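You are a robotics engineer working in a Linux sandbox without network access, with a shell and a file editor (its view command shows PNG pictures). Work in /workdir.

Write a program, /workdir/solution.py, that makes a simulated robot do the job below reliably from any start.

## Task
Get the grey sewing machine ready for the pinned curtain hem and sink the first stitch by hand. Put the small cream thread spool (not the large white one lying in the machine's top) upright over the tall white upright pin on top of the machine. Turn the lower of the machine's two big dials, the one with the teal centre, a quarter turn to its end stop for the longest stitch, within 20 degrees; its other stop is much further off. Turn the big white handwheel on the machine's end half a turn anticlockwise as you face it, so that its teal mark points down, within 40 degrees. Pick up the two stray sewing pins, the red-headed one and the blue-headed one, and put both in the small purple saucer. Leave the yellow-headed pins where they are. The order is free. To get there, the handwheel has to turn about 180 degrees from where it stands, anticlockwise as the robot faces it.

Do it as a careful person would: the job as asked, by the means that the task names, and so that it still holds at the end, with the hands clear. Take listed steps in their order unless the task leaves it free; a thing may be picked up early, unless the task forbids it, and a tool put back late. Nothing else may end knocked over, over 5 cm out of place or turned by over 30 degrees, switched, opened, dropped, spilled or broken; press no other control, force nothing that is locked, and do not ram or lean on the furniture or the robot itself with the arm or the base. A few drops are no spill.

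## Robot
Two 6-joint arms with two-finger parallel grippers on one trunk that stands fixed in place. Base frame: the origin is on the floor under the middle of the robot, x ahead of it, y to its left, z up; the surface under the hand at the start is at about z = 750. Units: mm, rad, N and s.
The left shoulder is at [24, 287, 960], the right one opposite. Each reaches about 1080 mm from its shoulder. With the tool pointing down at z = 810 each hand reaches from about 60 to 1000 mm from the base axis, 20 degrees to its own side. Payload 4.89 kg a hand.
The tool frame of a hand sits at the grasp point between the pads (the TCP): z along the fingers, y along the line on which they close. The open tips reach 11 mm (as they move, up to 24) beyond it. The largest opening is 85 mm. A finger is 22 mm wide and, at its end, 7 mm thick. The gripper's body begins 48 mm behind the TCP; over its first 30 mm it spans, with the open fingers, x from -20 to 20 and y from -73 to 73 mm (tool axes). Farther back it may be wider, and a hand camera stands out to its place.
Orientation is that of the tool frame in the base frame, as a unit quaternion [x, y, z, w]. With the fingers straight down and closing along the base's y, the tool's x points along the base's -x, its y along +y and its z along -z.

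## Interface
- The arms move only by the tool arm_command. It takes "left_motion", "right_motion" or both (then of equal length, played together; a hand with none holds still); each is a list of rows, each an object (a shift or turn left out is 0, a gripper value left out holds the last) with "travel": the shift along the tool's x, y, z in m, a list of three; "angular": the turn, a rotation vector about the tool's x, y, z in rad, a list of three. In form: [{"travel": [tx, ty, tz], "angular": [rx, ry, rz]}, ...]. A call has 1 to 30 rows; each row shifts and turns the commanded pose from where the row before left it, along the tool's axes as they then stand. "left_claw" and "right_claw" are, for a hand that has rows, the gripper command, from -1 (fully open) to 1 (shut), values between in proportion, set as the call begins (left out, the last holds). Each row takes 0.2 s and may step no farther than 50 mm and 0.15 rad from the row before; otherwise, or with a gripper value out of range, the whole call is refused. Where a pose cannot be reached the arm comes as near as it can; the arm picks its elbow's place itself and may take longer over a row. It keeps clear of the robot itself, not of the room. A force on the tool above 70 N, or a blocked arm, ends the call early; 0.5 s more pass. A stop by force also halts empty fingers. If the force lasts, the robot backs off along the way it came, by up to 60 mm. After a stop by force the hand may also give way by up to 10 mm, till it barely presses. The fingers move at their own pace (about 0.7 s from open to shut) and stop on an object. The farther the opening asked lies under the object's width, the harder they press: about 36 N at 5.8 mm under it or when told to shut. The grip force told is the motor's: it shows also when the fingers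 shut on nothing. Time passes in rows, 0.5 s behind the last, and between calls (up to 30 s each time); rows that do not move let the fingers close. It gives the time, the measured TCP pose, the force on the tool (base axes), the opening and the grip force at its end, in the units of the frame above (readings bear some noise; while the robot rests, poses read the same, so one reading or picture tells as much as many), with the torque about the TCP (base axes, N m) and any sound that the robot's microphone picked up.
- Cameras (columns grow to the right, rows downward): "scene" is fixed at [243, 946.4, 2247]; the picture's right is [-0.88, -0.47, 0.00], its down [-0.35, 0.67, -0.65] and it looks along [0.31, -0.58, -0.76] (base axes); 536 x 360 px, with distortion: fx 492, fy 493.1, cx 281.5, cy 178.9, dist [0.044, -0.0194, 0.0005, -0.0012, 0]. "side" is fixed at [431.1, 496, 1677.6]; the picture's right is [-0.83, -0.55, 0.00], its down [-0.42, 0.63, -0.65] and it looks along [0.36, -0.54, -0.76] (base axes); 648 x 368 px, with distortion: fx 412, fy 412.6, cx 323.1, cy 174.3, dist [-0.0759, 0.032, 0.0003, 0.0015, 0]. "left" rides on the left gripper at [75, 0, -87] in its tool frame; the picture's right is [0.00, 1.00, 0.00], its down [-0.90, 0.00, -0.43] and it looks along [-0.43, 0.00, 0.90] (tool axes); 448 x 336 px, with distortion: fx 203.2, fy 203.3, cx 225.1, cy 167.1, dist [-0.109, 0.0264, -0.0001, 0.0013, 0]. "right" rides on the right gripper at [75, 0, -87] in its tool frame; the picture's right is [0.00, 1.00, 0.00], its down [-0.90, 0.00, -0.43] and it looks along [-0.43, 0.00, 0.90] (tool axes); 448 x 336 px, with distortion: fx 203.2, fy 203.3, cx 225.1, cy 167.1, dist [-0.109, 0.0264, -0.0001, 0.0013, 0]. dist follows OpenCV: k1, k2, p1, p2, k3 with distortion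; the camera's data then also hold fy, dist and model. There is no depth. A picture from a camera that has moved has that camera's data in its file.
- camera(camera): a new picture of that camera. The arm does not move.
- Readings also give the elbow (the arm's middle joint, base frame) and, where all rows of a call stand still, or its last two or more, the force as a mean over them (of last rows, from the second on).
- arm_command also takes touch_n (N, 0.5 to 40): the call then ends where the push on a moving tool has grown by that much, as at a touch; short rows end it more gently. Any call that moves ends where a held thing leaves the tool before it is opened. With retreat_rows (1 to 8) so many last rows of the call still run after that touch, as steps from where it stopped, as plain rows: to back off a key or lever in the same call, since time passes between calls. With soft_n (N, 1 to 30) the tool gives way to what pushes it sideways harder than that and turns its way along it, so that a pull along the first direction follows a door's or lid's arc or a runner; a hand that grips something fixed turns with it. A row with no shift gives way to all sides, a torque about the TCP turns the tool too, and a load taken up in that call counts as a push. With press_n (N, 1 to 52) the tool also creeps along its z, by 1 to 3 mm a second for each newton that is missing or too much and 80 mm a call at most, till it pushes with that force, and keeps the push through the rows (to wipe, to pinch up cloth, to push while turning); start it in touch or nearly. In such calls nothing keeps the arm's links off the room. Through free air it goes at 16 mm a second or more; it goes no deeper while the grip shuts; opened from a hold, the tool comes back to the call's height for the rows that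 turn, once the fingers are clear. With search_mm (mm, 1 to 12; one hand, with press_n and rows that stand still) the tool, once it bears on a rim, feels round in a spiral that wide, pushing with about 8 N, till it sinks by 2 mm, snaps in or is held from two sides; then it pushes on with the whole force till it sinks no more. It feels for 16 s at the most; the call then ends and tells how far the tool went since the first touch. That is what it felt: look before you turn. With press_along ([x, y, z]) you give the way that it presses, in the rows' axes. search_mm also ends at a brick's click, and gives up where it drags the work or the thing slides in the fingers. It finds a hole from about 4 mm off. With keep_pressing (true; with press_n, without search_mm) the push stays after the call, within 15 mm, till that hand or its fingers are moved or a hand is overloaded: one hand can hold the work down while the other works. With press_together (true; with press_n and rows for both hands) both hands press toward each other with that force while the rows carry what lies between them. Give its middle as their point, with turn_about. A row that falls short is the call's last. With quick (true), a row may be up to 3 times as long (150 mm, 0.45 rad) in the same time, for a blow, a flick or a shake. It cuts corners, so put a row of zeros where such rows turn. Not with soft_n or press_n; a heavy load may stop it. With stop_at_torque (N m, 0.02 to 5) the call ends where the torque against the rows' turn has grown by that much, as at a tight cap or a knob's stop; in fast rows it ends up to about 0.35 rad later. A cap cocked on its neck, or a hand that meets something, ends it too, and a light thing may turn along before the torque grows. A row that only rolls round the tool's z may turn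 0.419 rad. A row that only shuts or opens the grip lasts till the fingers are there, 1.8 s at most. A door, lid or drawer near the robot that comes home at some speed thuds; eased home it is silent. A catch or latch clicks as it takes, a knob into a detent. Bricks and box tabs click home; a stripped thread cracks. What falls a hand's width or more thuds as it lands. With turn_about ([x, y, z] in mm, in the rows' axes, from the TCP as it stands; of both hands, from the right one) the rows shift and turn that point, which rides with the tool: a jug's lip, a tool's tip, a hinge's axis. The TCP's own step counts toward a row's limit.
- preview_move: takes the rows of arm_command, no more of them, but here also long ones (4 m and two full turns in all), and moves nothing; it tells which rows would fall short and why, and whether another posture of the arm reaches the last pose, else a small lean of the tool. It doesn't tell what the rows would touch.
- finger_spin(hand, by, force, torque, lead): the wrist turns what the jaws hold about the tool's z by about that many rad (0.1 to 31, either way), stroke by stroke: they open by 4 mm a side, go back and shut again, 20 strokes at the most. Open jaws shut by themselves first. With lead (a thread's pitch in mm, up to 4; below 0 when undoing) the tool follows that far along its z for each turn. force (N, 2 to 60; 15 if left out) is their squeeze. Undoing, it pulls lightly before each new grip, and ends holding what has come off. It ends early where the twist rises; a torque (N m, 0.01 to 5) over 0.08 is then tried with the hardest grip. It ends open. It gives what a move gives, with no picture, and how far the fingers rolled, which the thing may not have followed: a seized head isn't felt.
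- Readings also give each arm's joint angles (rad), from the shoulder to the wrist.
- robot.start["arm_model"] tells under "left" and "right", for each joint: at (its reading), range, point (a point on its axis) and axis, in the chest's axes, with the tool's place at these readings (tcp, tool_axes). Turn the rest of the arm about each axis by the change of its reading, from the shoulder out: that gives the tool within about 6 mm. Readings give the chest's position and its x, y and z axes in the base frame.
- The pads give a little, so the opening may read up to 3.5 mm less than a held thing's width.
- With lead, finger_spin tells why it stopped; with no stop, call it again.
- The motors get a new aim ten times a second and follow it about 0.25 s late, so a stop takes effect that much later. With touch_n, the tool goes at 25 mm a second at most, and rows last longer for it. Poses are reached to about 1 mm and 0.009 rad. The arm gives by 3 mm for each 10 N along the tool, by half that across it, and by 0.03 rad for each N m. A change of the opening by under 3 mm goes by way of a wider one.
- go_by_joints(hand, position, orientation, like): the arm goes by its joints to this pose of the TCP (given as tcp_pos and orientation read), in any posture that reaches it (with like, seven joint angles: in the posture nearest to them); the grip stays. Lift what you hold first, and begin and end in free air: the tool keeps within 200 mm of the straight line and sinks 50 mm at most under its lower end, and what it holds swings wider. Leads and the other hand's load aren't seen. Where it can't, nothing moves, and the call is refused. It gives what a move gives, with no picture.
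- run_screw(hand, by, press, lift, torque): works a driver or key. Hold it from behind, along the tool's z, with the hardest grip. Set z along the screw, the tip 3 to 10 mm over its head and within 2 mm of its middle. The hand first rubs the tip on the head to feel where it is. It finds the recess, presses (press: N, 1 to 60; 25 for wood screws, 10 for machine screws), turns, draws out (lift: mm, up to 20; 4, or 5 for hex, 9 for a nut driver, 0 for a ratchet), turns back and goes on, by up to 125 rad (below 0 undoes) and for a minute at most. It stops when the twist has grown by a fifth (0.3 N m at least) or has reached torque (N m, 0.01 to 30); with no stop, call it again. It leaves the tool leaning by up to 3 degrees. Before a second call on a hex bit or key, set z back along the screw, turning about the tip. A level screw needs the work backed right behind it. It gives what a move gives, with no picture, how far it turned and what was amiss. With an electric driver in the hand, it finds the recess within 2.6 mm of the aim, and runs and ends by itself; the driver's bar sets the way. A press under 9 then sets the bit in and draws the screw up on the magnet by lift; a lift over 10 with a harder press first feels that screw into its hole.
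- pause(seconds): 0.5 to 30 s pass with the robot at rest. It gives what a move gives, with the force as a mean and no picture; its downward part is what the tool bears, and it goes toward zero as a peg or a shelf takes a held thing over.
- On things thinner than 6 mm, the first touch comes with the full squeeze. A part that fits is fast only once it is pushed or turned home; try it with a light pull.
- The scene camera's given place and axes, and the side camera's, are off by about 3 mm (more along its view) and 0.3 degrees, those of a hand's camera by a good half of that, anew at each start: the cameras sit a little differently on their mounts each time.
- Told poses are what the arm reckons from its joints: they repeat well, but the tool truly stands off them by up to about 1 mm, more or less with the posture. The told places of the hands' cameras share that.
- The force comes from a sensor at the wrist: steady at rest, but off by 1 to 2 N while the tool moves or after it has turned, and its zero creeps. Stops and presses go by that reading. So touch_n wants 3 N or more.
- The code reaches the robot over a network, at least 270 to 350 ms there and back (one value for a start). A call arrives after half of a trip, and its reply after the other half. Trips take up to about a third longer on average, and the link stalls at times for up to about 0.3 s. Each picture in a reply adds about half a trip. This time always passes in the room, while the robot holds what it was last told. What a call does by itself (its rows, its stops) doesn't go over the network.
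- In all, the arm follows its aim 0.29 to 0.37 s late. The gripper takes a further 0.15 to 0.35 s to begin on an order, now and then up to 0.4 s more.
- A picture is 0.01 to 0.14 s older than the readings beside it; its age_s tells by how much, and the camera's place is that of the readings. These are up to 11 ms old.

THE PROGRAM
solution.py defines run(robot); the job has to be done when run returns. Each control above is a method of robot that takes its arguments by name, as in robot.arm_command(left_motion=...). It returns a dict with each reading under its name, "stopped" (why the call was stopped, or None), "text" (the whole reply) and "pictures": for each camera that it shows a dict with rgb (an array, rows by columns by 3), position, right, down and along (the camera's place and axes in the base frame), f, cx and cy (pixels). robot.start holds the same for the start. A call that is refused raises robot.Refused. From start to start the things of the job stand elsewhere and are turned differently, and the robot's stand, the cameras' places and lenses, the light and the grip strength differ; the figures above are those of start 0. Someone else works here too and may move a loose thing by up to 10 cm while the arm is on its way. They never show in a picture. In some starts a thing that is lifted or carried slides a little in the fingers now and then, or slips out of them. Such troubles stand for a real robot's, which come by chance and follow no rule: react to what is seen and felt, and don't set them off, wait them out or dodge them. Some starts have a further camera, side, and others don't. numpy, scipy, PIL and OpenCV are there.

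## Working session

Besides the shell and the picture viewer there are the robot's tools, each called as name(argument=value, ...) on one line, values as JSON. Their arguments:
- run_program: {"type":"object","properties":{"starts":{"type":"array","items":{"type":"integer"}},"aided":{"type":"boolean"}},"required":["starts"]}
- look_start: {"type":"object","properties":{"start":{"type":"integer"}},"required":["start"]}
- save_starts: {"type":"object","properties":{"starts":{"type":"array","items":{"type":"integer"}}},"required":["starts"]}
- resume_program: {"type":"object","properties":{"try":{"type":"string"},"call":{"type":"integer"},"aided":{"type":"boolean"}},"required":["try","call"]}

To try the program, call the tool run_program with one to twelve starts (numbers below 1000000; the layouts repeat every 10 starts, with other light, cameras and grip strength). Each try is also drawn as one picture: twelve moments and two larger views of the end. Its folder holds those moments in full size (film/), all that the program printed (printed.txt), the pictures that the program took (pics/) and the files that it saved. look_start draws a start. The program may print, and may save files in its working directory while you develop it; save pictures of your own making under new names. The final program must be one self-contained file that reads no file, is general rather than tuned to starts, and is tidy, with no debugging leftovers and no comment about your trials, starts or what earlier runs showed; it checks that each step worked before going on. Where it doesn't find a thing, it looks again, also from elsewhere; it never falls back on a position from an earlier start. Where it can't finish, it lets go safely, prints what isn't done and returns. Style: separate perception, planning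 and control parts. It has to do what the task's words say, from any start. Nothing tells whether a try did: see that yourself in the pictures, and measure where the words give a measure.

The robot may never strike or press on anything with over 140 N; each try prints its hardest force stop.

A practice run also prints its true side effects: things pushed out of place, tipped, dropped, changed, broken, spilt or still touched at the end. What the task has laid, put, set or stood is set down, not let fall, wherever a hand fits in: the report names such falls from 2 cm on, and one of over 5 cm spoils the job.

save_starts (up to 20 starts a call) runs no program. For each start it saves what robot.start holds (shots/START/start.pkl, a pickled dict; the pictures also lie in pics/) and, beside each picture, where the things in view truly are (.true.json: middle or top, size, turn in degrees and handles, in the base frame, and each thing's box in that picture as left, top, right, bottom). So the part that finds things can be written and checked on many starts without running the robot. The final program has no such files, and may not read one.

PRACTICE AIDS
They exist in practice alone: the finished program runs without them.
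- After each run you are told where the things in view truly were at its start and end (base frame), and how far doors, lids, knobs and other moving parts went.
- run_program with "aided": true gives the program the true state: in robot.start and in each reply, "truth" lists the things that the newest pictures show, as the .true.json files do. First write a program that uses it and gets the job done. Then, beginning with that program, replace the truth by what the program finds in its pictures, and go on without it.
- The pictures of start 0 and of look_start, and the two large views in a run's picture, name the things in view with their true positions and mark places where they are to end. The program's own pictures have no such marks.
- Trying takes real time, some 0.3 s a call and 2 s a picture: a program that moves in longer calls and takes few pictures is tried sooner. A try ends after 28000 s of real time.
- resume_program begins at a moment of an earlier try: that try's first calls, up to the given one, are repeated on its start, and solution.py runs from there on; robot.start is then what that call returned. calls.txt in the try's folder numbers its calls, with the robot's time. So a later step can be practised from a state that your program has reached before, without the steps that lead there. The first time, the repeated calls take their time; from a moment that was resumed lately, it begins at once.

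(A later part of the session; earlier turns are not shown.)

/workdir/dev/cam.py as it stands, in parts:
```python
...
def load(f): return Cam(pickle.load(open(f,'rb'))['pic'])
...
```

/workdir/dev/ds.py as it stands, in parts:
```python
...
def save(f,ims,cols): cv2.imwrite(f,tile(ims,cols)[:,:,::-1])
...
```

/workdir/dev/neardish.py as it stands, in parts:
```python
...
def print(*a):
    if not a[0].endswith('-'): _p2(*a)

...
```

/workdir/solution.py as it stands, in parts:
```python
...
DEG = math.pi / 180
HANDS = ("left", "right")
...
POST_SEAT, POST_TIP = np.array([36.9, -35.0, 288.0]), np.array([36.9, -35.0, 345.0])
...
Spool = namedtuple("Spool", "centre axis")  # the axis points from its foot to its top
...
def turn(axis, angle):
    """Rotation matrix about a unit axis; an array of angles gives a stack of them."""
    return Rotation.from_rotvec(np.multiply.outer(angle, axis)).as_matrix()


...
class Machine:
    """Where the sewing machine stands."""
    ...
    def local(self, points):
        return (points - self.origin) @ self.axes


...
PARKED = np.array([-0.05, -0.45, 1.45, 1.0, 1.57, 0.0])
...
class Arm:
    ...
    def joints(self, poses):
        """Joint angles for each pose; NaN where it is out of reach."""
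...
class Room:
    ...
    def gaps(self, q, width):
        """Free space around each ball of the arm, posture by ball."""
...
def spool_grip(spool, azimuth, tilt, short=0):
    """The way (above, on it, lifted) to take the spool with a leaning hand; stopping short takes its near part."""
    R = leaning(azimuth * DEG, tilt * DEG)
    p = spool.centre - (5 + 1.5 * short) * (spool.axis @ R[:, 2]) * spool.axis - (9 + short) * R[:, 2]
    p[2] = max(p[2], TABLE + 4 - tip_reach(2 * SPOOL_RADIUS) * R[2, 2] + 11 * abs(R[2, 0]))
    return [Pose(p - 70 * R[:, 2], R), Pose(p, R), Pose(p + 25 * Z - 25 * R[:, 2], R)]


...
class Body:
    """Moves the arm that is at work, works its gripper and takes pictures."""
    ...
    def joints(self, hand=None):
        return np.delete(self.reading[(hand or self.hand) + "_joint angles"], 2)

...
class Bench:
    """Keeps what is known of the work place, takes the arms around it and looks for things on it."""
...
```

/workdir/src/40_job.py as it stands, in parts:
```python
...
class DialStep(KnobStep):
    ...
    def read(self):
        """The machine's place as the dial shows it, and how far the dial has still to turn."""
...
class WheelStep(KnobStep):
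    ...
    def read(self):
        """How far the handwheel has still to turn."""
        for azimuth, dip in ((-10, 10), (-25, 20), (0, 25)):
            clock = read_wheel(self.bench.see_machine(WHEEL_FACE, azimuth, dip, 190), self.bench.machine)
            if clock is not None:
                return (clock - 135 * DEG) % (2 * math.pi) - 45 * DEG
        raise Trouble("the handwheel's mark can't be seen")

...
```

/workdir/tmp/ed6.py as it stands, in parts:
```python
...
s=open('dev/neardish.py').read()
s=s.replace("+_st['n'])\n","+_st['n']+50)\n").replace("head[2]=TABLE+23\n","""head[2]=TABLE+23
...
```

```bash
cd /workdir && mkdir -p t2 && cat > t2/reach.py <<'E'
import sys,pickle,importlib.util,numpy as np,math
sp=importlib.util.spec_from_file_location('S','/workdir/solution.py'); S=importlib.util.module_from_spec(sp); sp.loader.exec_module(S)
globals().update({k:v for k,v in vars(S).items() if not k.startswith('__')})
start=pickle.load(open('/workdir/shots/0/start.pkl','rb'))
class R: pass
r=R(); r.start=start
def bench_for(post):
    b=Bench(Body(r)); yaw=-10.3*DEG
    o=np.array([*post,0.])-turn(Z,yaw)@POST_SEAT
    b.machine=Machine(o[0],o[1],yaw)
    b.body.reading=dict(start); b.body.reading['left_joint angles']=np.insert(PARKED,2,0)
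    b.use=lambda h: setattr(b,'chosen',h)
    return b
if __name__=='__main__':
    b=bench_for((822,-282)); s=Spool(np.array([1040,-97,780.]),Z)
    print('local',b.machine.local(s.centre))
    for hand in HANDS:
        room=b.room(hand,'spool')
        for tilt in (20,30,35,45,52,60,68):
            out=[]
            for az in range(-60,60,5):
                ps=spool_grip(s,az,tilt,0); q=room.arm.joints(ps)
                if np.isnan(q).any(): continue
                res=[]
                for w,rm in ((70,None),(45,None),(45,'hem')):
                    rr=b.room(hand,'spool'); rr.boxes.pop(rm,None)
                    g=rr.gaps(q,w).min(axis=0); f,h,l=np.split(g,[14,24]); res.append((round(f.min()),round(h.min()),round(l.min())))
                out.append((az,res))
            for o in out[:3]: print(hand,tilt,o)
E
python3 t2/reach.py
```

```text
local [218.30852847 185.99761491  30.        ]
right 30 (5, [(-40, -3, -96), (-38, -3, -96), (19, 28, -96)])
right 30 (10, [(-39, -3, -106), (-38, -3, -106), (17, 17, -106)])
right 30 (15, [(-39, -4, -101), (-38, -4, -101), (16, 5, -101)])
right 35 (-10, [(-34, 1, -101), (-31, 1, -101), (19, 34, -101)])
right 35 (-5, [(-36, -1, -103), (-35, -1, -103), (19, 34, -103)])
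right 35 (0, [(-39, -3, -91), (-38, -3, -91), (19, 34, -91)])
right 45 (-20, [(-31, 9, -68), (-23, 9, -68), (18, 10, -68)])
right 45 (-15, [(-33, 6, -82), (-24, 6, -82), (18, 10, -82)])
right 45 (-10, [(-34, 4, -93), (-26, 4, -93), (18, 10, -93)])
right 52 (-20, [(-30, -7, -61), (-23, -7, -61), (18, -7, -61)])
right 52 (-15, [(-33, -7, -77), (-24, -7, -77), (18, -7, -77)])
right 52 (-10, [(-34, -7, -82), (-26, -7, -82), (18, -7, -82)])
right 60 (-20, [(-29, -26, -58), (-22, -26, -58), (18, -26, -58)])
right 60 (-15, [(-33, -26, -70), (-24, -26, -70), (18, -26, -70)])
right 60 (-10, [(-34, -26, -75), (-26, -26, -75), (18, -26, -75)])
right 68 (-15, [(-32, -45, -74), (-24, -45, -74), (18, -45, -74)])
right 68 (-10, [(-34, -45, -72), (-26, -45, -72), (18, -45, -72)])
right 68 (-5, [(-35, -45, -71), (-27, -45, -71), (13, -45, -71)])
```

```bash
cd /workdir && python3 -c "
from PIL import Image
a=Image.open('runs/029_start160/pics/027_right.png');b=Image.open('runs/029_start160/pics/004_left.png')
c=Image.new('RGB',(1344,504));c.paste(a.resize((672,504),Image.LANCZOS),(0,0));c.paste(b.resize((672,504),Image.LANCZOS),(672,0));c.save('t2/a.png')"
```

```text
(no output)
```

View /workdir/t2/a.png

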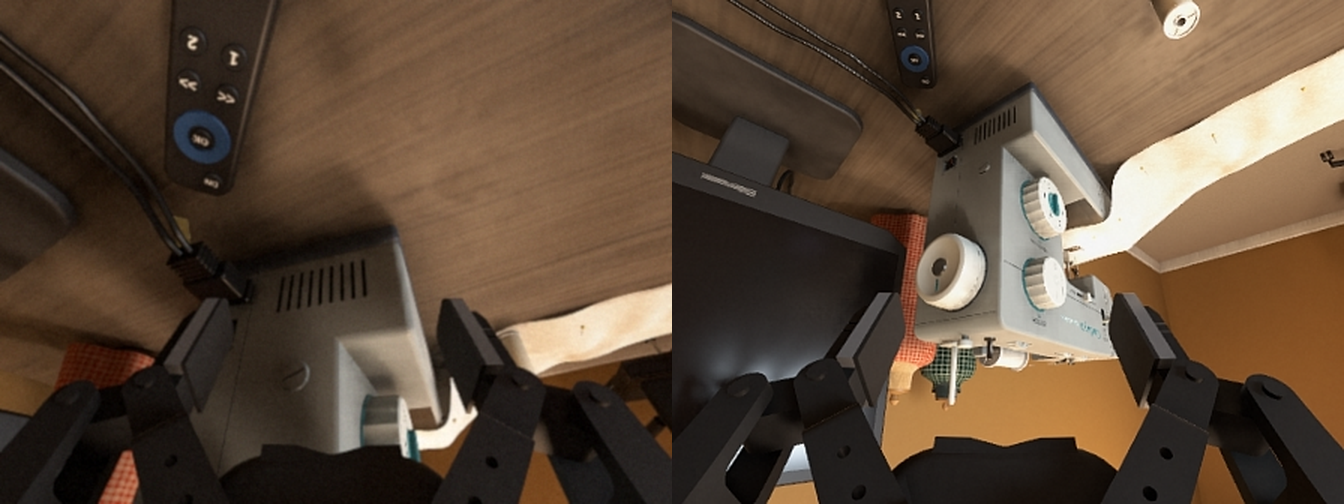

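```bash
cd /workdir && cat > t2/falls.py <<'E'
import glob,re,ast,pickle
out=[]
for f in sorted(glob.glob('runs/*/log.txt')):
    L=open(f).read().split('\n'); pend=False; M=None
    for l in L:
        m=re.search(r'find_machine\s+M\((\S+) (\S+) (\S+) (\S+)\)',l)
        if m: M=tuple(map(float,m.groups()))
        if l.startswith('DROP') or ('PRINT' in l and 'spool' in l and 'slipped' in l): pend=l[:4]
        m=re.search(r"\('spool', (\[.*?\]), (\S+), (\S+?)\)",l)
        if pend and m:
            out.append((f.split('/')[1],pend,M,ast.literal_eval(m.group(1)),m.group(2),m.group(3))); pend=False
import math
for o in out:
    M=o[2]; dx,dy=o[3][0]-M[0],o[3][1]-M[1]; c,s=math.cos(M[3]),math.sin(M[3])
    print(o[0],o[1],o[3],o[4],o[5],'uv',round(dx*c+dy*s),round(-dx*s+dy*c))
pickle.dump(out,open('t2/falls.pkl','wb'))
E
python3 t2/falls.py; grep -l "spool on its pin: it slipped" runs/*/printed.txt | wc -l;  ls runs | wc -l; for f in $(grep -l "spool on its pin: it slipped" runs/*/printed.txt); do echo -n "$(dirname $f | cut -d/ -f2):$(grep -c 'spool on its pin: it slipped' $f):$(grep -c 'Not done: the spool' $f) "; done
```

```text
009_start10 DROP [797.0, -36.0, 765.0] 92.0 90 uv -33 202
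009_start11 DROP [664.0, -7.0, 765.0] 67.0 90 uv -90 324
009_start12 DROP [810.0, -37.0, 765.0] -94.0 90 uv 18 263
009_start13 DROP [1084.0, 39.0, 766.0] -63.0 91 uv 235 330
009_start15 DROP [914.0, -56.0, 765.0] 124.0 90 uv 88 203
009_start16 DROP [784.0, 270.0, 765.0] 23.0 90 uv -103 502
009_start17 DROP [846.0, 1.0, 765.0] 16.0 90 uv -38 238
009_start18 DROP [1079.0, -77.0, 765.0] -70.0 90 uv 290 273
013_start20 DROP [864.0, 21.0, 765.0] 176.0 90 uv 22 271
013_start21 DROP [545.0, -86.0, 765.0] -118.0 90 uv -193 224
013_start22 DROP [687.0, -98.0, 765.0] -106.0 90 uv -91 180
013_start23 DROP [1003.0, -71.0, 765.0] -81.0 90 uv 173 208
013_start24 DROP [602.0, 21.0, 765.0] 68.0 90 uv -234 222
013_start25 DROP [861.0, 283.0, 765.0] 3.0 90 uv -27 528
013_start26 DROP [835.0, 64.0, 765.0] -175.0 90 uv -17 309
013_start27 DROP [871.0, 176.0, 765.0] -173.0 90 uv -50 417
013_start28 DROP [1073.0, -114.0, 765.0] -88.0 91 uv 295 235
013_start29 DROP [788.0, -48.0, 765.0] 63.0 90 uv -51 239
013_start29 PRIN [734.0, -2.0, 765.0] -136.0 90 uv -113 274
013_start29 PRIN [562.0, -25.0, 765.0] -107.0 90 uv -277 219
013_start30 DROP [805.0, 174.0, 765.0] -169.0 90 uv -66 411
013_start31 DROP [843.0, 3.0, 765.0] -27.0 90 uv 88 365
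016_start30 DROP [826.0, 1.0, 778.0] 138.0 0 uv -12 245
016_start31 DROP [681.0, 14.0, 778.0] 91.0 0 uv -74 347
016_start31 DROP [681.0, 14.0, 778.0] 91.0 0 uv -74 347
016_start32 DROP [851.0, 134.0, 778.0] -130.0 0 uv 28 438
016_start32 DROP [851.0, 134.0, 778.0] -130.0 0 uv 28 438
016_start33 DROP [850.0, -10.0, 778.0] -89.0 0 uv 14 238
016_start33 DROP [850.0, -10.0, 778.0] -89.0 0 uv 14 238
016_start34 DROP [900.0, 200.0, 778.0] 48.0 0 uv 26 454
016_start35 DROP [876.0, 120.0, 778.0] 111.0 0 uv 16 370
016_start36 DROP [799.0, 120.0, 778.0] 153.0 0 uv -60 358
016_start36 DROP [799.0, 119.0, 778.0] 153.0 0 uv -60 357
016_start37 DROP [859.0, 66.0, 778.0] -145.0 0 uv -41 305
016_start38 DROP [831.0, -44.0, 778.0] -77.0 0 uv 41 260
016_start39 DROP [716.0, 179.0, 778.0] 138.0 0 uv -162 448
019_start30 DROP [826.0, 1.0, 778.0] 138.0 0 uv -13 246
019_start30 DROP [826.0, 1.0, 778.0] 138.0 0 uv -13 246
019_start31 DROP [681.0, 14.0, 778.0] 91.0 0 uv -74 348
019_start31 DROP [681.0, 14.0, 778.0] 91.0 0 uv -74 348
019_start33 DROP [850.0, -10.0, 778.0] -89.0 0 uv 15 238
019_start33 DROP [850.0, -10.0, 778.0] -89.0 0 uv 15 238
019_start35 DROP [876.0, 120.0, 778.0] 111.0 0 uv 16 370
019_start35 DROP [876.0, 120.0, 778.0] 111.0 0 uv 16 370
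019_start36 DROP [799.0, 119.0, 778.0] 153.0 0 uv -60 357
019_start36 DROP [799.0, 119.0, 778.0] 153.0 0 uv -60 357
019_start37 DROP [859.0, 66.0, 778.0] -145.0 0 uv -40 305
019_start37 DROP [859.0, 66.0, 778.0] -145.0 0 uv -40 305
019_start38 DROP [831.0, -44.0, 778.0] -77.0 0 uv 41 260
019_start38 DROP [831.0, -44.0, 778.0] -77.0 0 uv 41 260
019_start39 DROP [717.0, 178.0, 778.0] 137.0 0 uv -160 447
019_start39 DROP [717.0, 178.0, 778.0] 137.0 0 uv -160 447
020_start30 DROP [858.0, -84.0, 778.0] 133.0 0 uv 35 168
020_start30 DROP [858.0, -84.0, 778.0] 133.0 0 uv 35 168
020_start31 DROP [681.0, 14.0, 778.0] 91.0 0 uv -74 347
020_start31 DROP [681.0, 14.0, 778.0] 91.0 0 uv -74 347
020_start33 DROP [850.0, -10.0, 778.0] -89.0 0 uv 15 238
020_start33 DROP [850.0, -10.0, 778.0] -89.0 0 uv 15 238
020_start35 DROP [876.0, 120.0, 778.0] 111.0 0 uv 16 370
020_start35 DROP [876.0, 120.0, 778.0] 111.0 0 uv 16 370
020_start36 DROP [799.0, 120.0, 778.0] 153.0 0 uv -60 358
020_start36 DROP [799.0, 120.0, 778.0] 153.0 0 uv -60 358
020_start38 DROP [831.0, -44.0, 778.0] -77.0 0 uv 41 260
020_start38 DROP [831.0, -44.0, 778.0] -77.0 0 uv 41 260
021_start21 DROP [670.0, -67.0, 778.0] 84.0 0 uv -73 265
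021_start21 DROP [670.0, -67.0, 778.0] 84.0 0 uv -73 265
021_start22 DROP [774.0, 170.0, 778.0] -130.0 0 uv -57 459
021_start22 DROP [774.0, 170.0, 778.0] -130.0 0 uv -57 459
021_start23 DROP [850.0, -10.0, 778.0] -89.0 0 uv 11 239
021_start23 DROP [850.0, -10.0, 778.0] -89.0 0 uv 11 239
021_start24 DROP [900.0, 200.0, 778.0] 48.0 0 uv 25 454
021_start27 DROP [859.0, 66.0, 778.0] -145.0 0 uv -41 306
021_start29 DROP [716.0, 179.0, 778.0] 138.0 0 uv -165 448
021_start29 DROP [716.0, 179.0, 778.0] 138.0 0 uv -165 448
021_start32 DROP [851.0, 134.0, 778.0] -130.0 0 uv 28 438
021_start32 DROP [851.0, 134.0, 778.0] -130.0 0 uv 28 438
021_start37 DROP [859.0, 66.0, 778.0] -145.0 0 uv -40 305
023_start23 DROP [850.0, -10.0, 778.0] -89.0 0 uv 12 239
023_start23 DROP [850.0, -10.0, 778.0] -89.0 0 uv 12 239
023_start25 DROP [876.0, 120.0, 778.0] 111.0 0 uv 18 370
023_start25 DROP [876.0, 120.0, 778.0] 111.0 0 uv 18 370
023_start26 DROP [799.0, 120.0, 778.0] 153.0 0 uv -64 356
023_start26 DROP [799.0, 120.0, 778.0] 153.0 0 uv -64 356
023_start28 DROP [831.0, -44.0, 778.0] -77.0 0 uv 44 260
023_start28 DROP [831.0, -44.0, 778.0] -77.0 0 uv 44 260
023_start34 DROP [900.0, 200.0, 778.0] 48.0 0 uv 25 454
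023_start34 DROP [900.0, 200.0, 778.0] 48.0 0 uv 25 454
023_start39 DROP [716.0, 179.0, 778.0] 138.0 0 uv -161 448
023_start39 DROP [716.0, 179.0, 778.0] 138.0 0 uv -161 448
024_start40 DROP [829.0, -17.0, 778.0] -87.0 180 uv -5 226
024_start41 DROP [838.0, 163.0, 765.0] -17.0 90 uv 51 524
024_start41 PRIN [532.0, 16.0, 765.0] -129.0 90 uv -223 323
024_start42 DROP [765.0, 20.0, 765.0] -80.0 90 uv -35 311
024_start43 DROP [991.0, 60.0, 765.0] -55.0 91 uv 139 332
024_start44 DROP [954.0, 164.0, 765.0] -18.0 90 uv 83 428
024_start45 DROP [851.0, 75.0, 765.0] 39.0 90 uv -2 322
024_start46 DROP [806.0, 193.0, 765.0] -171.0 90 uv -69 429
024_start47 DROP [886.0, 38.0, 765.0] -171.0 90 uv -9 282
024_start48 DROP [978.0, -88.0, 766.0] -80.0 93 uv 194 242
024_start48 PRIN [714.0, -134.0, 765.0] -54.0 90 uv -57 149
024_start49 DROP [708.0, -15.0, 778.0] 55.0 0 uv -133 257
10
181
010_start109:2:1 010_start111:3:1 013_start29:2:0 014_start118:1:1 024_start41:1:0 024_start48:1:0 025_start145:1:1 029_start158:2:0 029_start159:1:0 029_start160:1:1 
```

View /workdir/runs/029_start158/film.png

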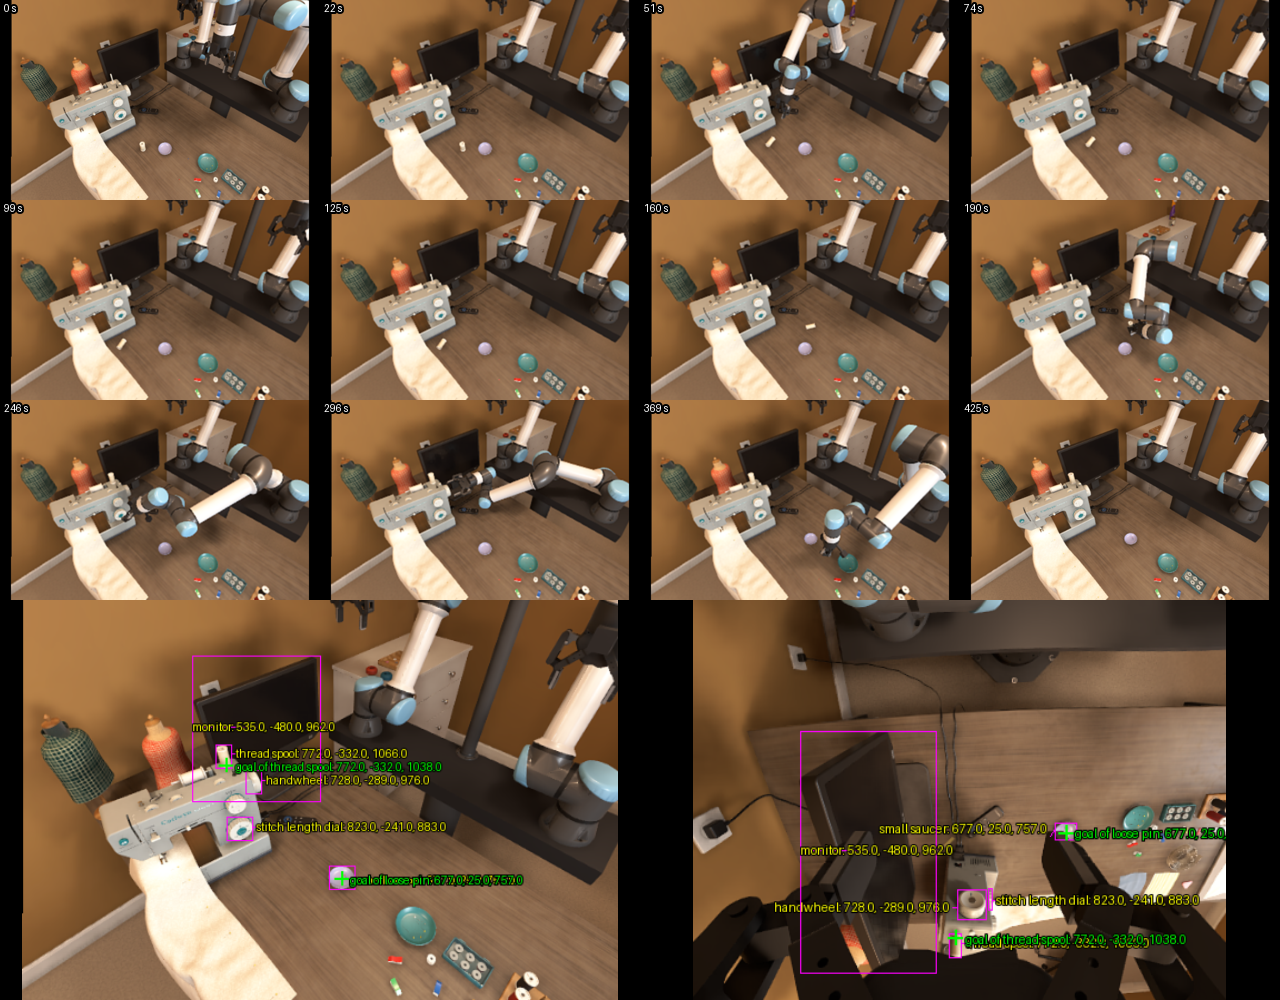

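```bash
cd /workdir && cmp solution.py tmp/final_029.py && cmp solution.py runs/029_start168/solution.py && echo "final = tested"; grep -nE "open\(|truth|pickle|imwrite|practice|\blog\(" solution.py; tail -32 solution.py
```

```text
final = tested
151:        return np.log(self.colours(points) + 10)
424:    tones = np.log(view.rgb[::4, ::4].reshape(-1, 3) + 10)
588:    light = np.log(view.colours(middles[:, None, None] + rings).mean(axis=-1) + 200)
        """Lays the held pin in the saucer, after a look from just above. Returns it, placed from the saucer's foot."""
        bench, body = self.bench, self.body
        for _ in range(4):
            saucer = bench.seen["saucer"]
            others = [Pin(saucer.foot + pin.head, pin.shaft) for pin in self.inside.values()]
            above, low = bench.choose(pin_releases(body.held, saucer, others), 20, touching="saucer")
            bench.go(above)
            moved = bench.sight("saucer", body.look())
            if moved <= 10:
                body.feel(shifted(low, bench.seen["saucer"].foot - saucer.foot), 3)
                pin = in_room(shifted(low, -saucer.foot), body.held)
                body.let_go(11, above)
                return pin
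            if moved == math.inf:
                bench.seek("saucer")
        raise Trouble("the saucer keeps moving")


def run(robot):
    """Does the job step by step and tells what is done and what isn't."""
    bench = Bench(Body(robot))
    steps = [SpoolStep(bench), DialStep(bench), WheelStep(bench), PinsStep(bench)]
    undone = {step.goal: "it was not begun" for step in steps}
    try:
        bench.survey()
        for step in steps:
            undone[step.goal] = step.carry_out()
        bench.park()
    except Trouble as trouble:
        print(f"Stopped: {trouble}")
    for goal, reason in undone.items():
        print(f"Not done: {goal}, since {reason}" if reason else f"Done: {goal}")
```

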